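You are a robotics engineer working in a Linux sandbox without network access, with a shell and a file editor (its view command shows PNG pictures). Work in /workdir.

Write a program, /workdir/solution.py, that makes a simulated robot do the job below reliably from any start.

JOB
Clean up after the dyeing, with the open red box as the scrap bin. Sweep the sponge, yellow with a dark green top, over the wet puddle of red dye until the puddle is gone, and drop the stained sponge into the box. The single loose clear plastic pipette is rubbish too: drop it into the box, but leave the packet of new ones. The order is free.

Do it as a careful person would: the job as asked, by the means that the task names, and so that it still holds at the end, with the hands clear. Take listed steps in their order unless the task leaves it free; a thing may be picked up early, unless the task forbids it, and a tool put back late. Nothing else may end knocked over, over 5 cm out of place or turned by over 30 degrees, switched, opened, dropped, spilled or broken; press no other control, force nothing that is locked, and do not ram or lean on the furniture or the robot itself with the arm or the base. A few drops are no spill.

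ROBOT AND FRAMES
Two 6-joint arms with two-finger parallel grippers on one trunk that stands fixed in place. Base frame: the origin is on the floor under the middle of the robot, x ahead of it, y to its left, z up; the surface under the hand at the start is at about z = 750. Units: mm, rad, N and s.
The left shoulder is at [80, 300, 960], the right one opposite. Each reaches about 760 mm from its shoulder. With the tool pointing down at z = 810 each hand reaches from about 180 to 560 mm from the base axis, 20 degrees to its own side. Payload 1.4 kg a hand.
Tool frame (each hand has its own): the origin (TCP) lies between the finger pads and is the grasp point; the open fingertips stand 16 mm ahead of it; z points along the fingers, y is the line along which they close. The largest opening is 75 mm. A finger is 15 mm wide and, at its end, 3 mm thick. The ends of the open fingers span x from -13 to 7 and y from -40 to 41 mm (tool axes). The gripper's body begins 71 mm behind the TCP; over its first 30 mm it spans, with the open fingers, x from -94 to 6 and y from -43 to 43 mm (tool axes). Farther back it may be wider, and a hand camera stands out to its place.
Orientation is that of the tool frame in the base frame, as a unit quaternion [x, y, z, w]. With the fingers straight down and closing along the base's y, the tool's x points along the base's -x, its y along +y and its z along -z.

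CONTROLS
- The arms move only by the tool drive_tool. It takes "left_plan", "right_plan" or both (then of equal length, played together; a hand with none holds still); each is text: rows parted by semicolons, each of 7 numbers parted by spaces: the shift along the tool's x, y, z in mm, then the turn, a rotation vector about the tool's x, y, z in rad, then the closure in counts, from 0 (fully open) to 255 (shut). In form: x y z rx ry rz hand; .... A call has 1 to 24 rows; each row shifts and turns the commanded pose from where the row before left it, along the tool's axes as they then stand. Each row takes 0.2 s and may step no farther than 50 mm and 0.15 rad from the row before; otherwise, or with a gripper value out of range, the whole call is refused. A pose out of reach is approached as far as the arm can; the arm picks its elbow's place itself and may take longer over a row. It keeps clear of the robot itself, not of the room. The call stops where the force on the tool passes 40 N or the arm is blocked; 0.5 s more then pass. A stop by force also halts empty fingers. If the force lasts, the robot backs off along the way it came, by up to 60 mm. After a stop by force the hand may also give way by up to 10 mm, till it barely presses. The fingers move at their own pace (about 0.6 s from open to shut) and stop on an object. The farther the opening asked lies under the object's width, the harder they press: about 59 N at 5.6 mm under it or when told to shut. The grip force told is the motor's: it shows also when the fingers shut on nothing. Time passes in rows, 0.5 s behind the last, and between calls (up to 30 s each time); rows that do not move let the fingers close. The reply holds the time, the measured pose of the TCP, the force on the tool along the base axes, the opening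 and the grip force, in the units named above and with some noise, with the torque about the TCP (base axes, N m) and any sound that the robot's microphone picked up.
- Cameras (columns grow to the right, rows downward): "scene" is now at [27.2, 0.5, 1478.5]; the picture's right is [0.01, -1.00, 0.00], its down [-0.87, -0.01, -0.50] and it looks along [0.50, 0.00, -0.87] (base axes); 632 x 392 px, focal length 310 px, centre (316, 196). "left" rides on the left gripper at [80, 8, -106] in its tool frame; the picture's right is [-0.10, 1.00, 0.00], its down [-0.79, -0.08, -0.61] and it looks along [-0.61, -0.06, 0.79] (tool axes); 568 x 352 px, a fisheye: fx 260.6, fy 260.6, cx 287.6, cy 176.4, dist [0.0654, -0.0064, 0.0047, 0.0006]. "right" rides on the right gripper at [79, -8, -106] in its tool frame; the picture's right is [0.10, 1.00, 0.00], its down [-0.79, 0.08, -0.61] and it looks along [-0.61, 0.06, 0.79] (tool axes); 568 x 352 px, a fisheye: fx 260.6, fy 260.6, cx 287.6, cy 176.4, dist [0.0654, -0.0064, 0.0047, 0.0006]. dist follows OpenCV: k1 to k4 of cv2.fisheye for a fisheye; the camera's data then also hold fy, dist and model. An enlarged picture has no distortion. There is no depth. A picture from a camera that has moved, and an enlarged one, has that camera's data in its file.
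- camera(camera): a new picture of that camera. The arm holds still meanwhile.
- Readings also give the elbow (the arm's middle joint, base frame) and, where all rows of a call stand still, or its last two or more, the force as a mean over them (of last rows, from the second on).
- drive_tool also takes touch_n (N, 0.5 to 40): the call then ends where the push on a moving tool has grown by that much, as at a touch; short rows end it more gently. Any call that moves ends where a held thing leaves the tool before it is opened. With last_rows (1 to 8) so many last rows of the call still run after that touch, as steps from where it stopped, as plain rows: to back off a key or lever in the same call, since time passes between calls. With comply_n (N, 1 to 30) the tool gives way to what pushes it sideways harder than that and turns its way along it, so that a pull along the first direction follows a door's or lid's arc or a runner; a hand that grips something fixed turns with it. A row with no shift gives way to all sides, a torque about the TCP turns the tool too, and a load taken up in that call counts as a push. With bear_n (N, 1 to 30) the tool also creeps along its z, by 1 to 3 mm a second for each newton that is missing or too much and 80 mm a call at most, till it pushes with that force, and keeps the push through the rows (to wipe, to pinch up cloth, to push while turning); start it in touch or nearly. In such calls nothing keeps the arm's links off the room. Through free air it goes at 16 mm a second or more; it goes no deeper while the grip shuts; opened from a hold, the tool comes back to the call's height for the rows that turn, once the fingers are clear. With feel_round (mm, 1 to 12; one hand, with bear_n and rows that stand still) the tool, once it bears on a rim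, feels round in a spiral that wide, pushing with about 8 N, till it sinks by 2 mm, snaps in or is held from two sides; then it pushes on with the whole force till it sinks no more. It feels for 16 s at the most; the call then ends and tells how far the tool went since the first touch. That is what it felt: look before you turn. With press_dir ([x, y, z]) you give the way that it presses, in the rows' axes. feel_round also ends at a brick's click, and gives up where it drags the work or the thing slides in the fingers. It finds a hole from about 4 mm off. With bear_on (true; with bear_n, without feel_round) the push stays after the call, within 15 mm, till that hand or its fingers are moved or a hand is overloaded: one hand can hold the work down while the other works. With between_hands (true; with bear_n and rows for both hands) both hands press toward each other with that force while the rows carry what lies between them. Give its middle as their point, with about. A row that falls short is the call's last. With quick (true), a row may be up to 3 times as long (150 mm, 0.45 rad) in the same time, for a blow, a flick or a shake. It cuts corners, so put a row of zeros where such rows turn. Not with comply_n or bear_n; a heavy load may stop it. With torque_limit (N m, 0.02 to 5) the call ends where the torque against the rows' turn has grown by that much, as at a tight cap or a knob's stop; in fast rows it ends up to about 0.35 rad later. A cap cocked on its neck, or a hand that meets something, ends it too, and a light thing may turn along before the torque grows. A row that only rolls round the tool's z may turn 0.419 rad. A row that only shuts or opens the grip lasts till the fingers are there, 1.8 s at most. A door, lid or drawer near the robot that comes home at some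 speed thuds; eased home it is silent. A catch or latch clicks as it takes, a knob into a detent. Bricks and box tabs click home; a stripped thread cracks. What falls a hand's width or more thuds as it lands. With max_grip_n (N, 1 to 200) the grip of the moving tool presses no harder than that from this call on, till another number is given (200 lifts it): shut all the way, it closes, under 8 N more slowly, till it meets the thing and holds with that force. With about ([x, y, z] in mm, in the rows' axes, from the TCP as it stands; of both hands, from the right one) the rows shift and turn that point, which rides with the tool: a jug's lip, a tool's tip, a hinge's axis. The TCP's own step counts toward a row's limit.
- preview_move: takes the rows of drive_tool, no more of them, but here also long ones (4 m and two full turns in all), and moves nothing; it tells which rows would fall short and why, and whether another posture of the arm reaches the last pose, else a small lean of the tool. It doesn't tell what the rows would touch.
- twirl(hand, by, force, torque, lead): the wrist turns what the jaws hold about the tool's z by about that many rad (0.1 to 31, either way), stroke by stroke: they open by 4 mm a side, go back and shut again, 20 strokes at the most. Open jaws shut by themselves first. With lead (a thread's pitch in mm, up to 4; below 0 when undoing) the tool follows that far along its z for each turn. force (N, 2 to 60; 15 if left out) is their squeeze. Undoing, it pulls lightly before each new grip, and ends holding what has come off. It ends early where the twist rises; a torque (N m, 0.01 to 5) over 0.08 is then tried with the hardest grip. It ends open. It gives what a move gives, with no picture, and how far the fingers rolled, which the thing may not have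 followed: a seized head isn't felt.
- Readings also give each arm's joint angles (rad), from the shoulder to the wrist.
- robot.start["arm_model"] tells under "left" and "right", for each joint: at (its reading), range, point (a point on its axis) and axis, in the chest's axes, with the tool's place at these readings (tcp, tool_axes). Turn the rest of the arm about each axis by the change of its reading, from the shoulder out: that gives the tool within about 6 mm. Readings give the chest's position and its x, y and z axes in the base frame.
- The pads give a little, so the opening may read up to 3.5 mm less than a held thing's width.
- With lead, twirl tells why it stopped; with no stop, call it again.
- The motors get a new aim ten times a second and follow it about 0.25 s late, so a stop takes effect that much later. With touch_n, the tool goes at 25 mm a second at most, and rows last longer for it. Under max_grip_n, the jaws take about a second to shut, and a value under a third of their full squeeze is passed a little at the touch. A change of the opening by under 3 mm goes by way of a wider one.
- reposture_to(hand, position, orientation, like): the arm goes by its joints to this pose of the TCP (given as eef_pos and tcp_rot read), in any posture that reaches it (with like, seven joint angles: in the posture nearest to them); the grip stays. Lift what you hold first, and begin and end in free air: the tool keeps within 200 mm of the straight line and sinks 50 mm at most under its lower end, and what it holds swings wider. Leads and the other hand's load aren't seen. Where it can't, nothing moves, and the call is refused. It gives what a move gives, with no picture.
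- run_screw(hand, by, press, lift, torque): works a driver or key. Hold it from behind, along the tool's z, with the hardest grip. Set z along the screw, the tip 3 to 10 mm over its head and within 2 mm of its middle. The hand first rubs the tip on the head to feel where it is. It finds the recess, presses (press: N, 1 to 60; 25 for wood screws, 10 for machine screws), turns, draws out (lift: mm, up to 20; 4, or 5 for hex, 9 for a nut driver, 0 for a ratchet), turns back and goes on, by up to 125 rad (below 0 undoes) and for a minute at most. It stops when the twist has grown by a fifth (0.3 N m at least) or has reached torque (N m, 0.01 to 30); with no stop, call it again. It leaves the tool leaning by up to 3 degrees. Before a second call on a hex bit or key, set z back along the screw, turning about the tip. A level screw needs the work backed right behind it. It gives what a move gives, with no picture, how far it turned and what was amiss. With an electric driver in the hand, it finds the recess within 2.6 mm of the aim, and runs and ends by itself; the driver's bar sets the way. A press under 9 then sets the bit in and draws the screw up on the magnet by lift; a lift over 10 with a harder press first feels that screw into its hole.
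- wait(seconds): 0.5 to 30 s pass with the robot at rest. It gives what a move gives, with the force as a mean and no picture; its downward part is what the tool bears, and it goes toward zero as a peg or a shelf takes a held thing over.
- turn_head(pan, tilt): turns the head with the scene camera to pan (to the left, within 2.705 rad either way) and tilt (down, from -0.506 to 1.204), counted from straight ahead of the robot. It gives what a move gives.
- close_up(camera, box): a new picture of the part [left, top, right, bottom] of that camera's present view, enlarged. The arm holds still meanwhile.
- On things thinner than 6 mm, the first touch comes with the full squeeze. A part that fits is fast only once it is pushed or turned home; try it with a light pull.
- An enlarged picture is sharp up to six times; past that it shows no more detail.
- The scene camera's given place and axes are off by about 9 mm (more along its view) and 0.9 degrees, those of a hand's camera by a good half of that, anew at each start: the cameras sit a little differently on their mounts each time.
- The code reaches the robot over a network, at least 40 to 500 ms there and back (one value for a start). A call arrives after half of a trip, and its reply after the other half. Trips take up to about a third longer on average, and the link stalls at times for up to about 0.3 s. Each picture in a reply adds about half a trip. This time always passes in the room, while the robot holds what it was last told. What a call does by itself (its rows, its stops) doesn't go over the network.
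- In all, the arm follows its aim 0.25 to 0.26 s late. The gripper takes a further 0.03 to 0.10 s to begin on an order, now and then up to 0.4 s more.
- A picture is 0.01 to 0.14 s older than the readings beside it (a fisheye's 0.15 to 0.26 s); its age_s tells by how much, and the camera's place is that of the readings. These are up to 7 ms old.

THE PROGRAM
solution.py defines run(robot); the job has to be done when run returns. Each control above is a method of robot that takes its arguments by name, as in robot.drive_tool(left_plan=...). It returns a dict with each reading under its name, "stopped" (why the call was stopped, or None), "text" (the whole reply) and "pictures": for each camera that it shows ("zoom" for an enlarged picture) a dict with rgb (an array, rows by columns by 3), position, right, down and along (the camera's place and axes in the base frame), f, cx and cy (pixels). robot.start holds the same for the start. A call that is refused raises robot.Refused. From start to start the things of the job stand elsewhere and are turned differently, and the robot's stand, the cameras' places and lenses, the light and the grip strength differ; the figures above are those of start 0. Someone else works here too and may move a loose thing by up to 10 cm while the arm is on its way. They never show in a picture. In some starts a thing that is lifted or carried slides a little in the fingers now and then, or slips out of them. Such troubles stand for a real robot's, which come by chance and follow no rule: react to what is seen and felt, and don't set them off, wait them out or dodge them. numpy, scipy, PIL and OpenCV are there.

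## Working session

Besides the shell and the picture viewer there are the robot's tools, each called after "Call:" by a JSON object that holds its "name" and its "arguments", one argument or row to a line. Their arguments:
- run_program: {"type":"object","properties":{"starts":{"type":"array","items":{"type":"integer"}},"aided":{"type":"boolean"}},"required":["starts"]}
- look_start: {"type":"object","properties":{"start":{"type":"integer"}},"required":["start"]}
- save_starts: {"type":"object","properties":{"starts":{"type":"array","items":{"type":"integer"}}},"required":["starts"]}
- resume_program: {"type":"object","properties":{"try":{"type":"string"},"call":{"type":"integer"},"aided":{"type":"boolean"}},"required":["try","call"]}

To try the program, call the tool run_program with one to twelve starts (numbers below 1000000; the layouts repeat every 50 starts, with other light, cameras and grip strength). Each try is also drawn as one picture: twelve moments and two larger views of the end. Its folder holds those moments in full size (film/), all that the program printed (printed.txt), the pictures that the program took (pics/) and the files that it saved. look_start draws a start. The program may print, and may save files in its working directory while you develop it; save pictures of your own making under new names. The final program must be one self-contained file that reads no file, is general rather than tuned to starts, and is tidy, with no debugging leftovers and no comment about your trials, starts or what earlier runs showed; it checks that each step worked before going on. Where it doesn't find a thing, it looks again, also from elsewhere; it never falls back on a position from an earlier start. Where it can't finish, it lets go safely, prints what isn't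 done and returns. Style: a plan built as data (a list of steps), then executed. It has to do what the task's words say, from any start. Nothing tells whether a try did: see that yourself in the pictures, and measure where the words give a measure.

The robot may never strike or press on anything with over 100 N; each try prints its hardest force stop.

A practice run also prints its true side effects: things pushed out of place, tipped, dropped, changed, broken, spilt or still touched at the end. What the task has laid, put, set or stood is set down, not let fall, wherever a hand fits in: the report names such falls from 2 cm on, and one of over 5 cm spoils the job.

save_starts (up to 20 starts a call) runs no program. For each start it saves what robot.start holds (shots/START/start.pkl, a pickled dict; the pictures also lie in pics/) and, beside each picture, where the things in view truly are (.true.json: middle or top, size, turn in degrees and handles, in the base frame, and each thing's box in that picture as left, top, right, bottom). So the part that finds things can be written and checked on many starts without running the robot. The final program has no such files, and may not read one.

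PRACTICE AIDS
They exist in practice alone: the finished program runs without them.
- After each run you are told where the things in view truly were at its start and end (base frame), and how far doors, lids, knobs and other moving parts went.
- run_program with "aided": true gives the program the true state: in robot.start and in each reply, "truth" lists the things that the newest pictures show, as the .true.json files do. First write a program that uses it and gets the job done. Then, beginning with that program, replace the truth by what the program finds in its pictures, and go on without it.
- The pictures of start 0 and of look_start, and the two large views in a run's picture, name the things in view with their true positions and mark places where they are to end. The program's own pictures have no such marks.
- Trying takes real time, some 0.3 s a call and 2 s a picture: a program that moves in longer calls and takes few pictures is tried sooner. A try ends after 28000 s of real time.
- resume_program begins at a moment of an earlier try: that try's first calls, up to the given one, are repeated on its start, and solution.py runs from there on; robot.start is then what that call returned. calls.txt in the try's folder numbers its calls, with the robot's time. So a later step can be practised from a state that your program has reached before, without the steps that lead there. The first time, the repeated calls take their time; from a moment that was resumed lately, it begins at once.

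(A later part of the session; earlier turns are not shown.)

View /workdir/dev/out/a.png

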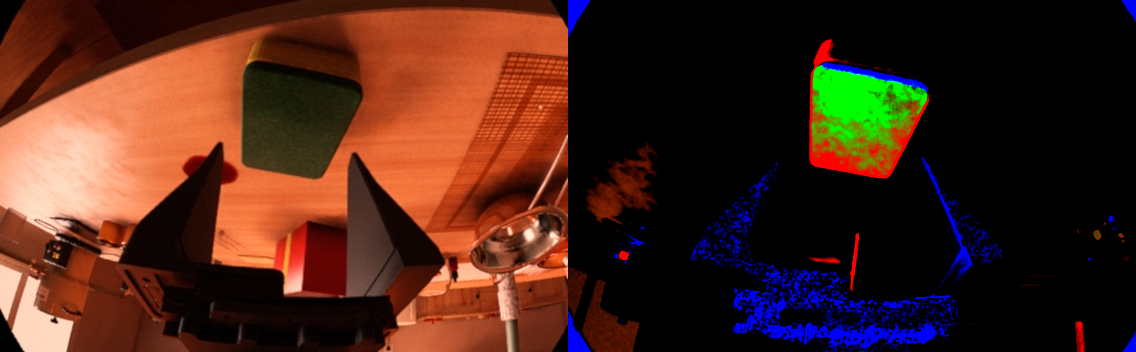

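```bash
cd /workdir && wc -l dev/*.py && cat dev/p1_geo.py && cat dev/p2_see.py
```

```text
    17 dev/colors.py
    33 dev/ds.py
    65 dev/exp1.py
    18 dev/exp2.py
    55 dev/exp3.py
    29 dev/kin.py
    53 dev/lib0.py
    12 dev/logs.py
  1092 dev/main.py
    13 dev/mont.py
   104 dev/p1_geo.py
   270 dev/p2_see.py
   246 dev/p3_arm.py
   472 dev/p4_job.py
    11 dev/t1.py
    14 dev/t_arm.py
    26 dev/t_pip.py
    33 dev/t_pip0.py
    35 dev/t_pip1.py
    27 dev/t_plan.py
    26 dev/t_see.py
    14 dev/t_v.py
    57 dev/wrap.py
  2722 total
"""Clean up after the dyeing: bin the loose pipette, wipe up the dye, bin the sponge.

The head camera finds things, the hand cameras guide each grasp, and every step is
checked by sight or by the fingers before the next one begins. Units: mm, rad, N.
"""
from collections import namedtuple

import cv2
import numpy as np
from scipy.spatial.transform import Rotation

TABLE = 750.0
UP = np.array([0.0, 0.0, 1.0])
BOX_HALF, BOX_HEIGHT = 65.5, 97.0
RIM = TABLE + BOX_HEIGHT
SPONGE_SIZE, SPONGE_GREEN = np.array([90.0, 60.0, 32.0]), 8.0
PIPETTE_HALF, PIPETTE_RADIUS = 79.0, 6.3
BULB = -58.0                                 # where the pipette is gripped, from its middle
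WORK_AREA = (250.0, 900.0, -420.0, 470.0)    # x and y limits of what the hands can work on


class Trouble(Exception):
    """A step did not work out; it may be tried again."""


# ---------------------------------------------------------------- geometry

def heading(yaw):
    yaw = np.asarray(yaw, float)
    return np.stack([np.cos(yaw), np.sin(yaw), 0 * yaw], -1)


def wrapped(angle, period=2 * np.pi):
    return (angle + period / 2) % period - period / 2


def turned(yaw):
    return Rotation.from_rotvec(np.multiply.outer(yaw, UP)).as_matrix()


def grid(*axes):
    """All combinations of the given values, one per row."""
    return np.stack(np.meshgrid(*axes, indexing='ij'), -1).reshape(-1, len(axes)).astype(float)


def span(half, step):
    count = int(round(half / step))
    return np.arange(-count, count + 1) * step


def project(picture, points):
    """Pixel places of base-frame points."""
    d = np.asarray(points, float) - picture['position']
    x, y, z = d @ picture['right'], d @ picture['down'], d @ picture['along']
    if picture.get('model') == 'fisheye':
        r = np.hypot(x, y) + 1e-9
        t = np.arctan2(r, z)
        scale = t * np.polyval(np.r_[picture['dist'][::-1], 1.0], t * t) / r
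    else:
        scale = 1 / np.maximum(z, 1e-3)
    return np.stack([picture['cx'] + picture['f'] * x * scale, picture['cy'] + picture['f'] * y * scale], -1)


def rays(picture, pixels):
    """Base-frame directions in which these pixels look."""
    xy = (np.asarray(pixels, float) - [picture['cx'], picture['cy']]) / picture['f']
    if picture.get('model') == 'fisheye':
        r = np.linalg.norm(xy, axis=-1, keepdims=True) + 1e-9
        t = r
        for _ in range(8):
            t = r / np.polyval(np.r_[picture['dist'][::-1], 1.0], t * t)
        xy = xy * np.tan(np.minimum(t, 1.5)) / r
    return xy[..., :1] * picture['right'] + xy[..., 1:] * picture['down'] + picture['along']


def on_level(picture, pixels, z):
    """Where these pixels meet the level plane at height z."""
    d = rays(picture, pixels)
    return picture['position'] + d * (z - picture['position'][2]) / np.minimum(d[..., 2:], -1e-3)


def sample(image, pixels, outside=0.0):
    """Bilinear values of an image at a 2-D array of pixel places."""
    return cv2.remap(image, (pixels - 0.5).astype(np.float32), None, cv2.INTER_LINEAR,
                     borderMode=cv2.BORDER_CONSTANT, borderValue=(outside,) * 3)


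def top_view(picture, area, z, step):
    """The picture laid onto a level plane (rows along x, columns along y), and each cell's place."""
    xs, ys = np.arange(area[0], area[1], step), np.arange(area[2], area[3], step)
    places = grid(xs, ys, [z]).reshape(len(xs), len(ys), 3)
    return sample(picture['rgb'], project(picture, places)), places


def around(point, half):
    return point[0] - half, point[0] + half, point[1] - half, point[1] + half


def within(point, area):
    return area[0] <= point[0] <= area[1] and area[2] <= point[1] <= area[3]


def ramp(value, low, high):
    return np.clip((value - low) / (high - low), 0, 1).astype(np.float32)


# ---------------------------------------------------------------- seeing

Thing = namedtuple('Thing', 'place yaw score size', defaults=(None,))
WOOD = np.array([1.0, 0.66, 0.44])           # the table's colour once a picture is balanced


def wood_gains(rgb):
    """Channel gains that take out a camera's colour cast, judged by the table's wood."""
    pixels = rgb.reshape(-1, 3).astype(np.float32) + 1
    r, g, b = pixels.T
    wood = pixels[(r > 130) & (r < 245) & (g > 0.54 * r) & (g < 0.82 * r) & (b > 0.55 * g) & (b < 0.78 * g)]
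    return WOOD / np.median(wood / wood[:, :1], 0) if len(wood) > 500 else np.ones(3)


def colours(rgb):
    """How much each pixel looks like each of the colours that matter, from 0 to 1."""
    r, g, b = cv2.split(cv2.GaussianBlur(rgb, (0, 0), 0.7) + 1.0)
    tint, lit = b / g - g / r, ramp(r, 25, 40)
    return {
        'red': ramp(g / r, 0.24, 0.17) * lit,
        'lining': np.maximum(ramp(tint, 0.08, 0.15) * ramp(g / r, 0.28, 0.38), ramp(b / r, 0.6, 0.7)),
        'green': ramp(g / r, 0.95, 1.15) * ramp(b / g, 0.85, 0.72) * ramp(g, 8, 14),
        'yellow': ramp(g / r, 0.42, 0.50) * ramp(tint, -0.15, -0.24) * ramp(g / r, 1.15, 0.95) * lit,
        'wood': ramp(g / r, 0.44, 0.50) * ramp(abs(tint - 0.02), 0.15, 0.11) * ramp(r, 70, 90),
        'hand': ramp(r - b, 32, 22) * ramp(r, 105, 85) * ramp(g - b, 14, 9) * ramp(g / r, 0.35, 0.5),
    }


def blobs(mask, least):
    """The pixel places of each connected patch of a mask, the largest first."""
    _, labels, stats, _ = cv2.connectedComponentsWithStats(mask.astype(np.uint8))
    order = [i for i in np.argsort(-stats[:, 4]) if i and stats[i, 4] >= least]
    return [np.argwhere(labels == i)[:, ::-1] + 0.5 for i in order]


def softened(image, sigma=1.2):
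    return cv2.GaussianBlur(image, (0, 0), sigma)


def cuboid_skin(size, step):
    """Points spread over the faces of an upright cuboid, with their outward normals."""
    ticks = [(np.arange(n) + 0.5) / n * s - s / 2 for s in size for n in [int(np.ceil(s / step))]]
    points, normals = [], []
    for axis, sign in grid([0, 1, 2], [-1, 1]).astype(int):
        face = grid(*[[sign * size[axis] / 2] if a == axis else ticks[a] for a in range(3)])
        points.append(face)
        normals.append(np.tile(np.eye(3)[axis] * sign, (len(face), 1)))
    return np.vstack(points), np.vstack(normals)


def fit_cuboid(picture, skin, paints, guess, period, reach):
    """Place and yaw at which a painted cuboid matches the picture best.

    paints is a list of (which skin points, map of their colour).
    """
    points, normals = skin

    def scores(poses):
        turns = turned(poses[:, 2]).transpose(0, 2, 1)
        world = points @ turns + np.c_[poses[:, :2], np.full(len(poses), guess[2])][:, None]
        sight = picture['position'] - world
        weight = np.maximum(((normals @ turns) * sight).sum(-1), 0) / np.linalg.norm(sight, axis=-1) ** 3
        pixels = project(picture, world)
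        match = sum((sample(paint, pixels[:, which], 0.5) * weight[:, which]).sum(1) for which, paint in paints)
        return match / weight.sum(1)

    shift, turn = reach / 3, np.pi / 12
    poses = np.r_[guess[:2], 0.0] + grid(span(reach, shift), span(reach, shift), np.arange(0, period, turn))
    for _ in range(6):
        score = scores(poses)
        best, shift, turn = poses[np.argmax(score)], shift / 2, turn / 2
        poses = best + grid(span(2 * shift, shift), span(2 * shift, shift), span(2 * turn, turn))
    return Thing(np.r_[best[:2], guess[2]], best[2], float(score.max()))


def best_of(things, least):
    return max((thing for thing in things if thing.score > least), key=lambda thing: thing.score, default=None)


def find_box(picture):
    """The open box: red walls with a gold ribbon, under an opening that shows the pale lining."""
    paint = colours(picture['rgb'])
    hidden = 0.5 * paint['hand']
    inside = np.maximum.reduce([paint['lining'] * (1 - hidden), 0.7 * paint['green'], 0.6 * paint['yellow'], hidden])
    walls = np.maximum.reduce([paint['red'], 0.7 * paint['yellow'], hidden])
    skin = cuboid_skin([2 * BOX_HALF, 2 * BOX_HALF, BOX_HEIGHT], 10)
    opening = skin[1][:, 2] > 0
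    paints = [(opening, softened(inside)), (~opening, softened(walls))]
    found = []
    for patch in blobs(cv2.dilate(paint['red'], np.ones((5, 5))) > 0.5, 300)[:6]:
        guess = on_level(picture, patch, TABLE + BOX_HEIGHT / 2).mean(0) + [45, 0, 0]
        if within(guess, (330, 930, -450, 200)):
            found.append(fit_cuboid(picture, skin, paints, guess, np.pi / 2, 75))
    return best_of(found, 0.6)


def box_corners(box, margin=3.0):
    half = BOX_HALF + margin
    return grid([-half, half], [-half, half], [-BOX_HEIGHT / 2, BOX_HEIGHT / 2]) @ turned(box.yaw).T + box.place


def behind(picture, bodies, places):
    """Which of these places the picture shows within the outline of a body, each given by its points."""
    mask = np.zeros(picture['rgb'].shape[:2], np.float32)
    for points in bodies:
        pixels = np.clip(project(picture, points), -20000, 20000)
        cv2.fillConvexPoly(mask, cv2.convexHull(pixels.astype(np.int32)), 1.0)
    return sample(mask, project(picture, places)) > 0.5


def behind_box(picture, box, places):
    return behind(picture, [box_corners(box)], places)


def find_sponge(picture, area):
    """The sponge on the table, however it lies. Its size is (along its yaw, across, upward)."""
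    paint = colours(picture['rgb'])
    green, yellow = (softened(np.maximum(paint[name], 0.3 * paint['hand'])) for name in ('green', 'yellow'))
    lies = [((0, 1, 2), 2, 1), ((0, 1, 2), 2, -1), ((0, 2, 1), 1, 1), ((1, 2, 0), 1, 1)]
    found = []
    for patch in blobs(green + yellow > 0.7, 150)[:8]:
        places = on_level(picture, patch, TABLE + 20)
        middle = np.median(places, 0)
        if not within(middle, area) or np.ptp(places, axis=0).max() < 45:
            continue
        for order, axis, sign in lies:
            size = SPONGE_SIZE[list(order)]
            skin = cuboid_skin(size, 6)
            scourer = sign * skin[0][:, axis] > SPONGE_SIZE[2] / 2 - SPONGE_GREEN
            fit = fit_cuboid(picture, skin, [(scourer, green), (~scourer, yellow)],
                             np.r_[middle[:2], TABLE + size[2] / 2], np.pi if axis == 2 else 2 * np.pi, 30)
            found.append(fit._replace(size=size))
            if fit.score > 0.78:
                return found[-1]
    return best_of(found, 0.58)


def find_puddle(picture, box):
    """The puddle: a round, deep red patch that lies flat on the wood. Its size is its radius."""
    step = 1.5
    view, places = top_view(picture, WORK_AREA, TABLE, step)
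    paint = colours(view)
    found = []
    for patch in blobs((paint['red'] > 0.5) & ~behind_box(picture, box, places), 150):
        hull = cv2.convexHull(patch.astype(np.int32))
        centre, radius = cv2.minEnclosingCircle(hull)
        ring = np.array(centre) + (radius + 5) * heading(np.linspace(0, 2 * np.pi, 40))[None, :, :2]
        on_wood = sample(paint['wood'], ring).mean()
        if 14 < radius * step < 60 and on_wood > 0.55 and cv2.contourArea(hull) > 0.45 * np.pi * radius ** 2:
            found.append(Thing(places[int(centre[1]), int(centre[0])], 0.0, on_wood * len(patch), radius * step))
    return best_of(found, 0)


Stain = namedtuple('Stain', 'place strength map')


def find_stain(picture, puddle, box):
    """How much redder than clean wood the puddle's place is, and where most. None if it is hidden."""
    view, places = top_view(picture, around(puddle.place, puddle.size + 55), TABLE, 0.5)
    view = softened(view, 2)
    r, g, b = cv2.split(view + 6.0)
    dye = np.where(g < 0.3 * r, 0.3, np.log(r * b / (g * g)))
    table = colours(view)['wood'] + ramp(g / r, 0.5, 0.44) * ramp(r, 40, 60) > 0.5
    table = cv2.morphologyEx(table.astype(np.uint8), cv2.MORPH_CLOSE, np.ones((15, 15))) > 0
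    table &= ~behind(picture, [box_corners(box, 12)], places)
    distance = np.linalg.norm((places - puddle.place)[..., :2], axis=-1)
    spot, surround = distance < puddle.size, table & (distance > puddle.size + 15)
    if table[spot].mean() < 0.6 or surround.sum() < 8000:
        return None
    dye = softened(np.where(table, dye - np.median(dye[surround]), 0).astype(np.float32), 12)
    reddest = spot & (dye > dye[spot].max() - 0.01)
    return Stain(places[reddest].mean(0), float(dye[spot].max()), dye[distance < puddle.size + 25])


def haze_map(picture, area, bodies):
    """Blue in excess of what wood and bamboo have, in 1 mm cells: clear plastic adds it to what lies under it."""
    view, places = top_view(picture, area, TABLE + PIPETTE_RADIUS, 0.5)
    r, g, b = cv2.split(view + 4.0)
    seen = (view.max(-1) > 0) & ~behind(picture, bodies, places)
    haze = b - 0.82 * g * np.sqrt(g / r)
    haze = softened(np.where(seen, haze - np.median(haze[seen]), 0), 1.4)[::2, ::2]
    ground = cv2.medianBlur(np.clip(128 + 4 * haze, 0, 255).astype(np.uint8), 41) / np.float32(4) - 32
    return np.clip(haze - ground, -3, 18) * seen[::2, ::2]

def pipette_pattern(step):
    """Cells over a pipette, as (along, across) from its middle, and the haze that each should show."""
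    cells = np.stack(np.meshgrid(np.arange(-88, 50, step), span(10, step)), -1)
    half = np.interp(cells[..., 0], [-81, -78, -73, -43, -35, 28, 50], [-1, 4, 6.5, 6.5, 3.8, 3.8, 2.4])
    depth = half - abs(cells[..., 1])
    return cells, ramp(depth, -1.3 * step, 1.3 * step) * (1 + 0.7 * ramp(depth, 3.5, 1))


def map_patches(image, poses, cells):
    """What a map of 1 mm cells holds at these cells around each pose (row, column, yaw)."""
    places = cells.reshape(-1, 2) @ turned(poses[:, 2])[:, :2, :2].transpose(0, 2, 1) + poses[:, None, :2]
    return sample(image, places.reshape(-1, cells.shape[1], 2)[..., ::-1] + 0.5).reshape(-1, *cells.shape[:2])


def likeness(patches, pattern, axis):
    """Correlation of each patch with the pattern, apart from their means along these axes."""
    patches, pattern = (each - each.mean(axis, keepdims=True) for each in (patches, pattern))
    return (patches * pattern).sum((1, 2)) / np.sqrt(((patches ** 2).sum((1, 2)) + 100) * (pattern ** 2).sum())


def pipette_candidates(haze, count):
    """Poses (row, column, yaw) in a haze map at which a pipette's outline fits roughly."""
    cells, pattern = pipette_pattern(2)
    haze, reach = softened(haze), span(np.hypot(*haze.shape) / 2, 2)
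    everywhere = np.stack(np.meshgrid(reach, reach), -1)
    grain = np.float32(everywhere.sum(-1) % 4 / 4)
    found = []
    for yaw in np.radians(np.arange(0, 360, 2.5)):
        middle = np.r_[np.array(haze.shape) / 2, yaw]
        fit = cv2.matchTemplate(map_patches(haze, middle[None], everywhere)[0] + grain, pattern, cv2.TM_CCOEFF_NORMED)
        _, score, _, (column, row) = cv2.minMaxLoc(fit)
        found.append((score, middle + turned(yaw) @ [*(everywhere[row, column] - cells[0, 0]), 0]))
    distinct = []
    for _, pose in sorted(found, key=lambda match: -match[0]):
        if all(np.linalg.norm((pose - other)[:2]) > 60 or abs(wrapped(pose[2] - other[2])) > 0.2 for other in distinct):
            distinct.append(pose)
    return distinct[:count]


def find_pipette(picture, area, least, bodies):
    """The loose pipette; its yaw points from the bulb to the tip.

    It has to fit as a whole, and also in what sets it apart from any straight line.
    """
    haze = haze_map(picture, area, bodies)
    cells, pattern = pipette_pattern(1)
    found = []
    for best in pipette_candidates(haze, 8):
        for slide, shift, turn in ((3, 1, 0.015), (0.8, 0.3, 0.005)):
            poses = best + grid(span(3 * slide, slide), span(2 * shift, shift), span(2 * turn, turn)) @ turned(best[2]).T
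            patches = map_patches(haze, poses, cells)
            fits = np.array([likeness(patches, pattern, axis) for axis in ((-2, -1), -1)])
            pick = np.argmax(fits.sum(0))
            best = poses[pick]
        found.append(Thing(np.r_[best[:2] + [area[0], area[2]], TABLE + PIPETTE_RADIUS], best[2], fits[:, pick].min()))
    return best_of(found, least)


def camera_shift(pictures, position, rotation, gap):
    """How far a hand's camera sits from its stated place (tool axes), told by the open fingertips.

    The pictures are from different poses, the last one from the pose given: only the
    fingers are dark in all of them. None if the fingertips are not made out.
    """
    picture = pictures[-1]
    reds = [softened(each['rgb'][..., 0], 0.7) for each in pictures]
    dark = np.all([red < 0.3 * np.percentile(red, 92) for red in reds], 0)
    patches = blobs(cv2.morphologyEx(dark.astype(np.uint8), cv2.MORPH_OPEN, np.ones((2, 2))), 2000)
    if not patches:
        return None
    fingers = np.vstack(patches)
    lhs, rhs = [], []
    for side in (-1, 1):
        tip = position + rotation @ [4.0, side * (gap / 2 + 1.7), 16.0]
        near = fingers[(abs(fingers - project(picture, tip)) < 32).all(1)]
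        if len(near) < 30:
            return None
        top = near[near[:, 1] < near[:, 1].min() + 2.5]
        ray = rays(picture, [top[:, 0].mean(), top[:, 1].min() - 1.5])
        across = np.eye(3) - np.outer(ray, ray) / (ray @ ray)
        lhs.append(across)
        rhs.append(across @ (tip - picture['position']))
    shift, misfit = np.linalg.lstsq(np.vstack(lhs), np.hstack(rhs), rcond=None)[:2]
    return shift @ rotation if np.linalg.norm(shift) < 18 and misfit[0] < 5 else None
```

```bash
cd /workdir && cat dev/p3_arm.py
```

```text
# ---------------------------------------------------------------- the arms

FINGERS_DOWN = np.diag([-1.0, 1.0, -1.0])
TIP = np.array([-2.0, 0.0, 16.0])            # middle of the fingertips, in tool axes
WIDE_OPEN = 75.0
TRAVEL_FLOOR = RIM + 25                      # nothing on the hand goes lower than this on the way


def tool_rotation(yaw, pitch, roll=0.0):
    """Fingers down and facing along yaw, then leant forward by pitch and sideways by roll."""
    angles = np.stack(np.broadcast_arrays(yaw, roll, np.negative(pitch)), -1)
    return Rotation.from_euler('ZXY', angles).as_matrix() @ FINGERS_DOWN


def finger_shape(gap, side):
    """Points over one finger, in tool axes."""
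    return np.vstack([grid(np.linspace(-10 - 84 * t, 6, 3 + int(7 * t)),
                           side * (gap / 2 + np.linspace(0, 3 + 36 * t, 2 + int(2 * t))), [16 - 84 * t])
                      for t in np.linspace(0, 1, 9)])


def hand_shape(gap):
    """Points over the fingers, body and camera of a hand, in tool axes."""
    parts = [finger_shape(gap, -1), finger_shape(gap, 1)]
    parts.append(grid(np.linspace(-96, 8, 7), np.linspace(-48, 48, 7), [-72, -90, -108]))
    parts.append(grid([-80, -43, -6], [-36, 0, 36], [-130, -160, -190, -220]))
    parts.append(grid([62, 80, 98], [-25, -8, 8, 25], [-124, -106, -88]))
    parts.append(grid([15, 30, 45], [0], [-125]))
    return np.vstack(parts)


def placed(points, position, rotation):
    """Tool-frame points in the base frame, for one pose or for many."""
    return points @ np.swapaxes(rotation, -1, -2) + np.asarray(position)[..., None, :]


def box_clearance(box, points):
    """The least distance of each set of points from the four walls of the box."""
    local = abs((points - box.place) @ turned(box.yaw))[..., :2] - BOX_HALF
    sideways = np.where(local.max(-1) < 0, -local.max(-1) - 2, np.linalg.norm(np.maximum(local, 0), axis=-1))
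    return np.hypot(sideways, np.maximum(points[..., 2] - RIM, 0)).min(-1)


class Arm:
    """The reach of one arm. A posture is (swing, wrist radius, wrist height, lean, side lean, roll)."""

    FOREARM_BEND = 0.24

    def __init__(self, start, side):
        model = start['arm_model'][side]
        joints = np.array(model['point']) + start['chest position']
        tcp = np.array(model['tcp']) + start['chest position']
        wrist = np.r_[joints[6][:2], joints[5][2]]
        self.base = np.r_[joints[0][:2], 0.0]
        self.shoulder = np.array([np.linalg.norm((joints[1] - joints[0])[:2]), joints[1][2]])
        self.upper, self.fore = np.linalg.norm(joints[3] - joints[1]), np.linalg.norm(joints[4] - joints[3])
        self.link = np.linalg.norm(wrist - joints[4])
        self.wrist = np.array(model['tool_axes']) @ (wrist - tcp)
        self.bend_limit, self.roll_limit = model['range'][4][1], model['range'][6][1]

    def bearing(self, place):
        return np.arctan2(*(place - self.base)[1::-1])

    def distance(self, place):
        return np.hypot(*(place - self.base)[:2])

    def posture(self, position, rotation):
        wrist = position + rotation @ self.wrist - self.base
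        swing = np.arctan2(wrist[..., 1], wrist[..., 0])
        local = turned(-swing) @ rotation @ FINGERS_DOWN
        lean = np.arctan2(-local[..., 0, 2], local[..., 2, 2])
        return np.stack([swing, np.hypot(wrist[..., 0], wrist[..., 1]) - self.link * np.sin(lean),
                         wrist[..., 2] + self.link * np.cos(lean), lean,
                         np.arcsin(np.clip(-local[..., 1, 2], -1, 1)),
                         np.arctan2(local[..., 1, 0], local[..., 1, 1])], -1)

    def pose(self, posture):
        swing, radius, height, lean, side, roll = posture
        rotation = turned(swing) @ Rotation.from_euler('YXZ', [-lean, side, roll]).as_matrix() @ FINGERS_DOWN
        wrist = self.base + heading(swing) * (radius + self.link * np.sin(lean)) + UP * (height - self.link * np.cos(lean))
        return wrist - rotation @ self.wrist, rotation

    def slack(self, position, rotation):
        """How far these poses are inside the arm's reach and joint ranges, in mm or its like."""
        _, radius, height, lean, side, roll = np.moveaxis(self.posture(position, rotation), -1, 0)
        out, up = radius - self.shoulder[0], height - self.shoulder[1]
        stretch = np.hypot(out, up)
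        cosine = (self.fore ** 2 + stretch ** 2 - self.upper ** 2) / (2 * self.fore * stretch)
        bend = np.pi - lean - np.arctan2(out, up) - np.arccos(np.clip(cosine, -1, 1)) - self.FOREARM_BEND
        return np.minimum.reduce([self.upper + self.fore - stretch, out - 120, 200 * (self.bend_limit - abs(bend)),
                                  200 * (1.2 - abs(side)), 200 * (self.roll_limit - abs(roll))])


class Hand:
    """One arm with its gripper and camera."""

    def __init__(self, robot, side):
        self.robot, self.side, self.arm = robot, side, Arm(robot.start, side)
        self.gains = wood_gains(robot.start['pictures'][side]['rgb'])
        self.camera_shift = None
        self.opening = WIDE_OPEN
        self.load = None
        outward = 1 if side == 'left' else -1
        self.rest = np.array([270.0, 450.0 * outward, 930.0]), tool_rotation(0.6 * outward, 0.0)
        self.read(robot.start)

    def read(self, reply):
        self.position = np.array(reply[self.side + '_eef_pos'], float)
        self.rotation = Rotation.from_quat(reply[self.side + '_tcp_rot']).as_matrix()
        self.gap = reply[self.side + '_finger_gap']
        self.squeeze = reply[self.side + '_finger_force']

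    def look(self):
        picture = take_picture(self.robot, self.side, self.gains)
        if self.camera_shift is not None:
            picture['position'] = picture['position'] + self.rotation @ self.camera_shift
        return picture

    def tip(self):
        return self.position + self.rotation @ TIP

    def finger_outlines(self):
        """The two fingers in the base frame, made a little thicker than they are."""
        return [placed(np.vstack([finger_shape(self.gap + more, side) for more in (-4, 4)]) + [0, 0, 2],
                       self.position, self.rotation) for side in (-1, 1)]

    def shape(self):
        points = hand_shape(max(self.gap, self.opening))
        return np.vstack([points, self.load.points]) if self.load else points

    def play(self, steps, **options):
        """Run rows of (shift, turn). Returns why the arm stopped early, if it did."""
        counts = round(255 * (1 - self.opening / WIDE_OPEN))
        for first in range(0, len(steps), 24):
            plan = '; '.join(' '.join('%.4f' % value for value in step) + ' %d' % counts
                             for step in steps[first:first + 24])
            reply = self.robot.drive_tool(**{self.side + '_plan': plan}, **options)
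            self.read(reply)
            if reply['stopped']:
                return reply['stopped']
        return None

    def steps(self, poses, stride):
        """Rows that lead from the measured pose through these poses."""
        position, rotation, steps = self.position, self.rotation, []
        for goal, facing in poses:
            turn = Rotation.from_matrix(rotation.T @ facing).as_rotvec()
            count = int(max(1, np.ceil(np.linalg.norm(goal - position) / stride), np.ceil(np.linalg.norm(turn) / 0.13)))
            for i in range(count):
                axes = rotation @ Rotation.from_rotvec(turn * i / count).as_matrix()
                steps.append(np.r_[(goal - position) @ axes, turn] / count)
            position, rotation = goal, facing
        return steps

    def follow(self, poses, stride=30.0, **options):
        stopped = self.play(self.steps(poses, stride), **options)
        if stopped:
            raise Trouble('the %s hand was stopped: %s' % (self.side, stopped))

    def move(self, position, rotation, tolerance=6.0, stride=20.0):
        """Go straight there, then make up for what the soft joints fell short."""
        for _ in range(5):
            self.follow([(position, rotation)], stride)
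            if np.linalg.norm(self.position - position) < tolerance:
                return
        if np.linalg.norm(self.position - position) > 15:
            raise Trouble('the %s hand does not get where it should' % self.side)

    def raised(self, position, rotation):
        """This pose lifted to the height of travel, and drawn in if it is then out of reach."""
        lowest = placed(self.shape(), position, rotation)[:, 2].min()
        position = position + UP * max(0.0, TRAVEL_FLOOR - lowest)
        for _ in range(20):
            if self.arm.slack(position, rotation) > 3:
                break
            position = position - 3 * heading(self.arm.bearing(position))
        return position, rotation

    def rise(self):
        position, rotation = self.raised(self.position, self.rotation)
        if position[2] > self.position[2] + 5:
            self.move(position, rotation, tolerance=12)

    def travel(self, position, rotation):
        """Rise, and go over everything on the table to above this pose, swinging while the arm is short."""
        self.rise()
        goal = self.raised(position, rotation)
        start, end = self.arm.posture(self.position, self.rotation), self.arm.posture(*goal)
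        t = np.linspace(0, 1, 101)[:, None]
        outward = np.sign(self.arm.distance(goal[0]) - self.arm.distance(self.position))
        postures = start + (end - start) * (t + outward * t * (1 - t) * [1, -1, 0, -1, 0, 0])
        effort = np.cumsum((abs(np.diff(postures, axis=0)) / [0.07, 30, 30, 0.09, 0.09, 0.11]).max(1))
        path = [self.raised(*self.arm.pose(postures[i])) for i in np.searchsorted(effort, np.arange(1, effort[-1]))]
        self.follow(path + [goal], stride=45)

    def park(self):
        if np.linalg.norm(self.position - self.rest[0]) > 40:
            self.travel(*self.rest)

    def fingers(self, opening, **options):
        if opening != self.opening:
            self.opening = opening
            self.play([np.zeros(6)], **options)

    def let_go(self):
        load, self.load = self.load, None
        self.fingers(load.kind.opening)
        self.robot.wait(seconds=1.0)
        self.rise()

    def bearing_down(self, force):
        return {'bear_n': force, 'press_dir': (-UP @ self.rotation).tolist()}

    def touch_down(self, force):
        """Sink until the hand bears lightly on what is under it."""
        for _ in range(3):
            height = self.position[2]
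            self.play([np.zeros(6)] * 7, **self.bearing_down(force))
            if height - self.position[2] < 8:
                return

    def holds(self):
        """Whether the fingers still feel the load; a lost one is forgotten."""
        if self.load and not (self.gap > 4 and self.squeeze > 3):
            self.load = None
        return self.load is not None


def balanced(picture, gains):
    return dict(picture, rgb=(picture['rgb'] * gains).astype(np.float32))


def take_picture(robot, camera, gains):
    return balanced(robot.camera(camera=camera)['pictures'][camera], gains)


def take_close_up(robot, camera, gains, frame, points):
    """An enlarged picture of these points; frame is a whole picture from the camera's present place."""
    size = np.array(frame['rgb'].shape[1::-1])
    pixels = project(frame, points)
    low = np.clip(pixels.min(0), 0, size - 40)
    high = np.clip(pixels.max(0), low + 40, size)
    reply = robot.close_up(camera=camera, box=[int(value) for value in (*low, *high)])
    return balanced(reply['pictures']['zoom'], gains)
```

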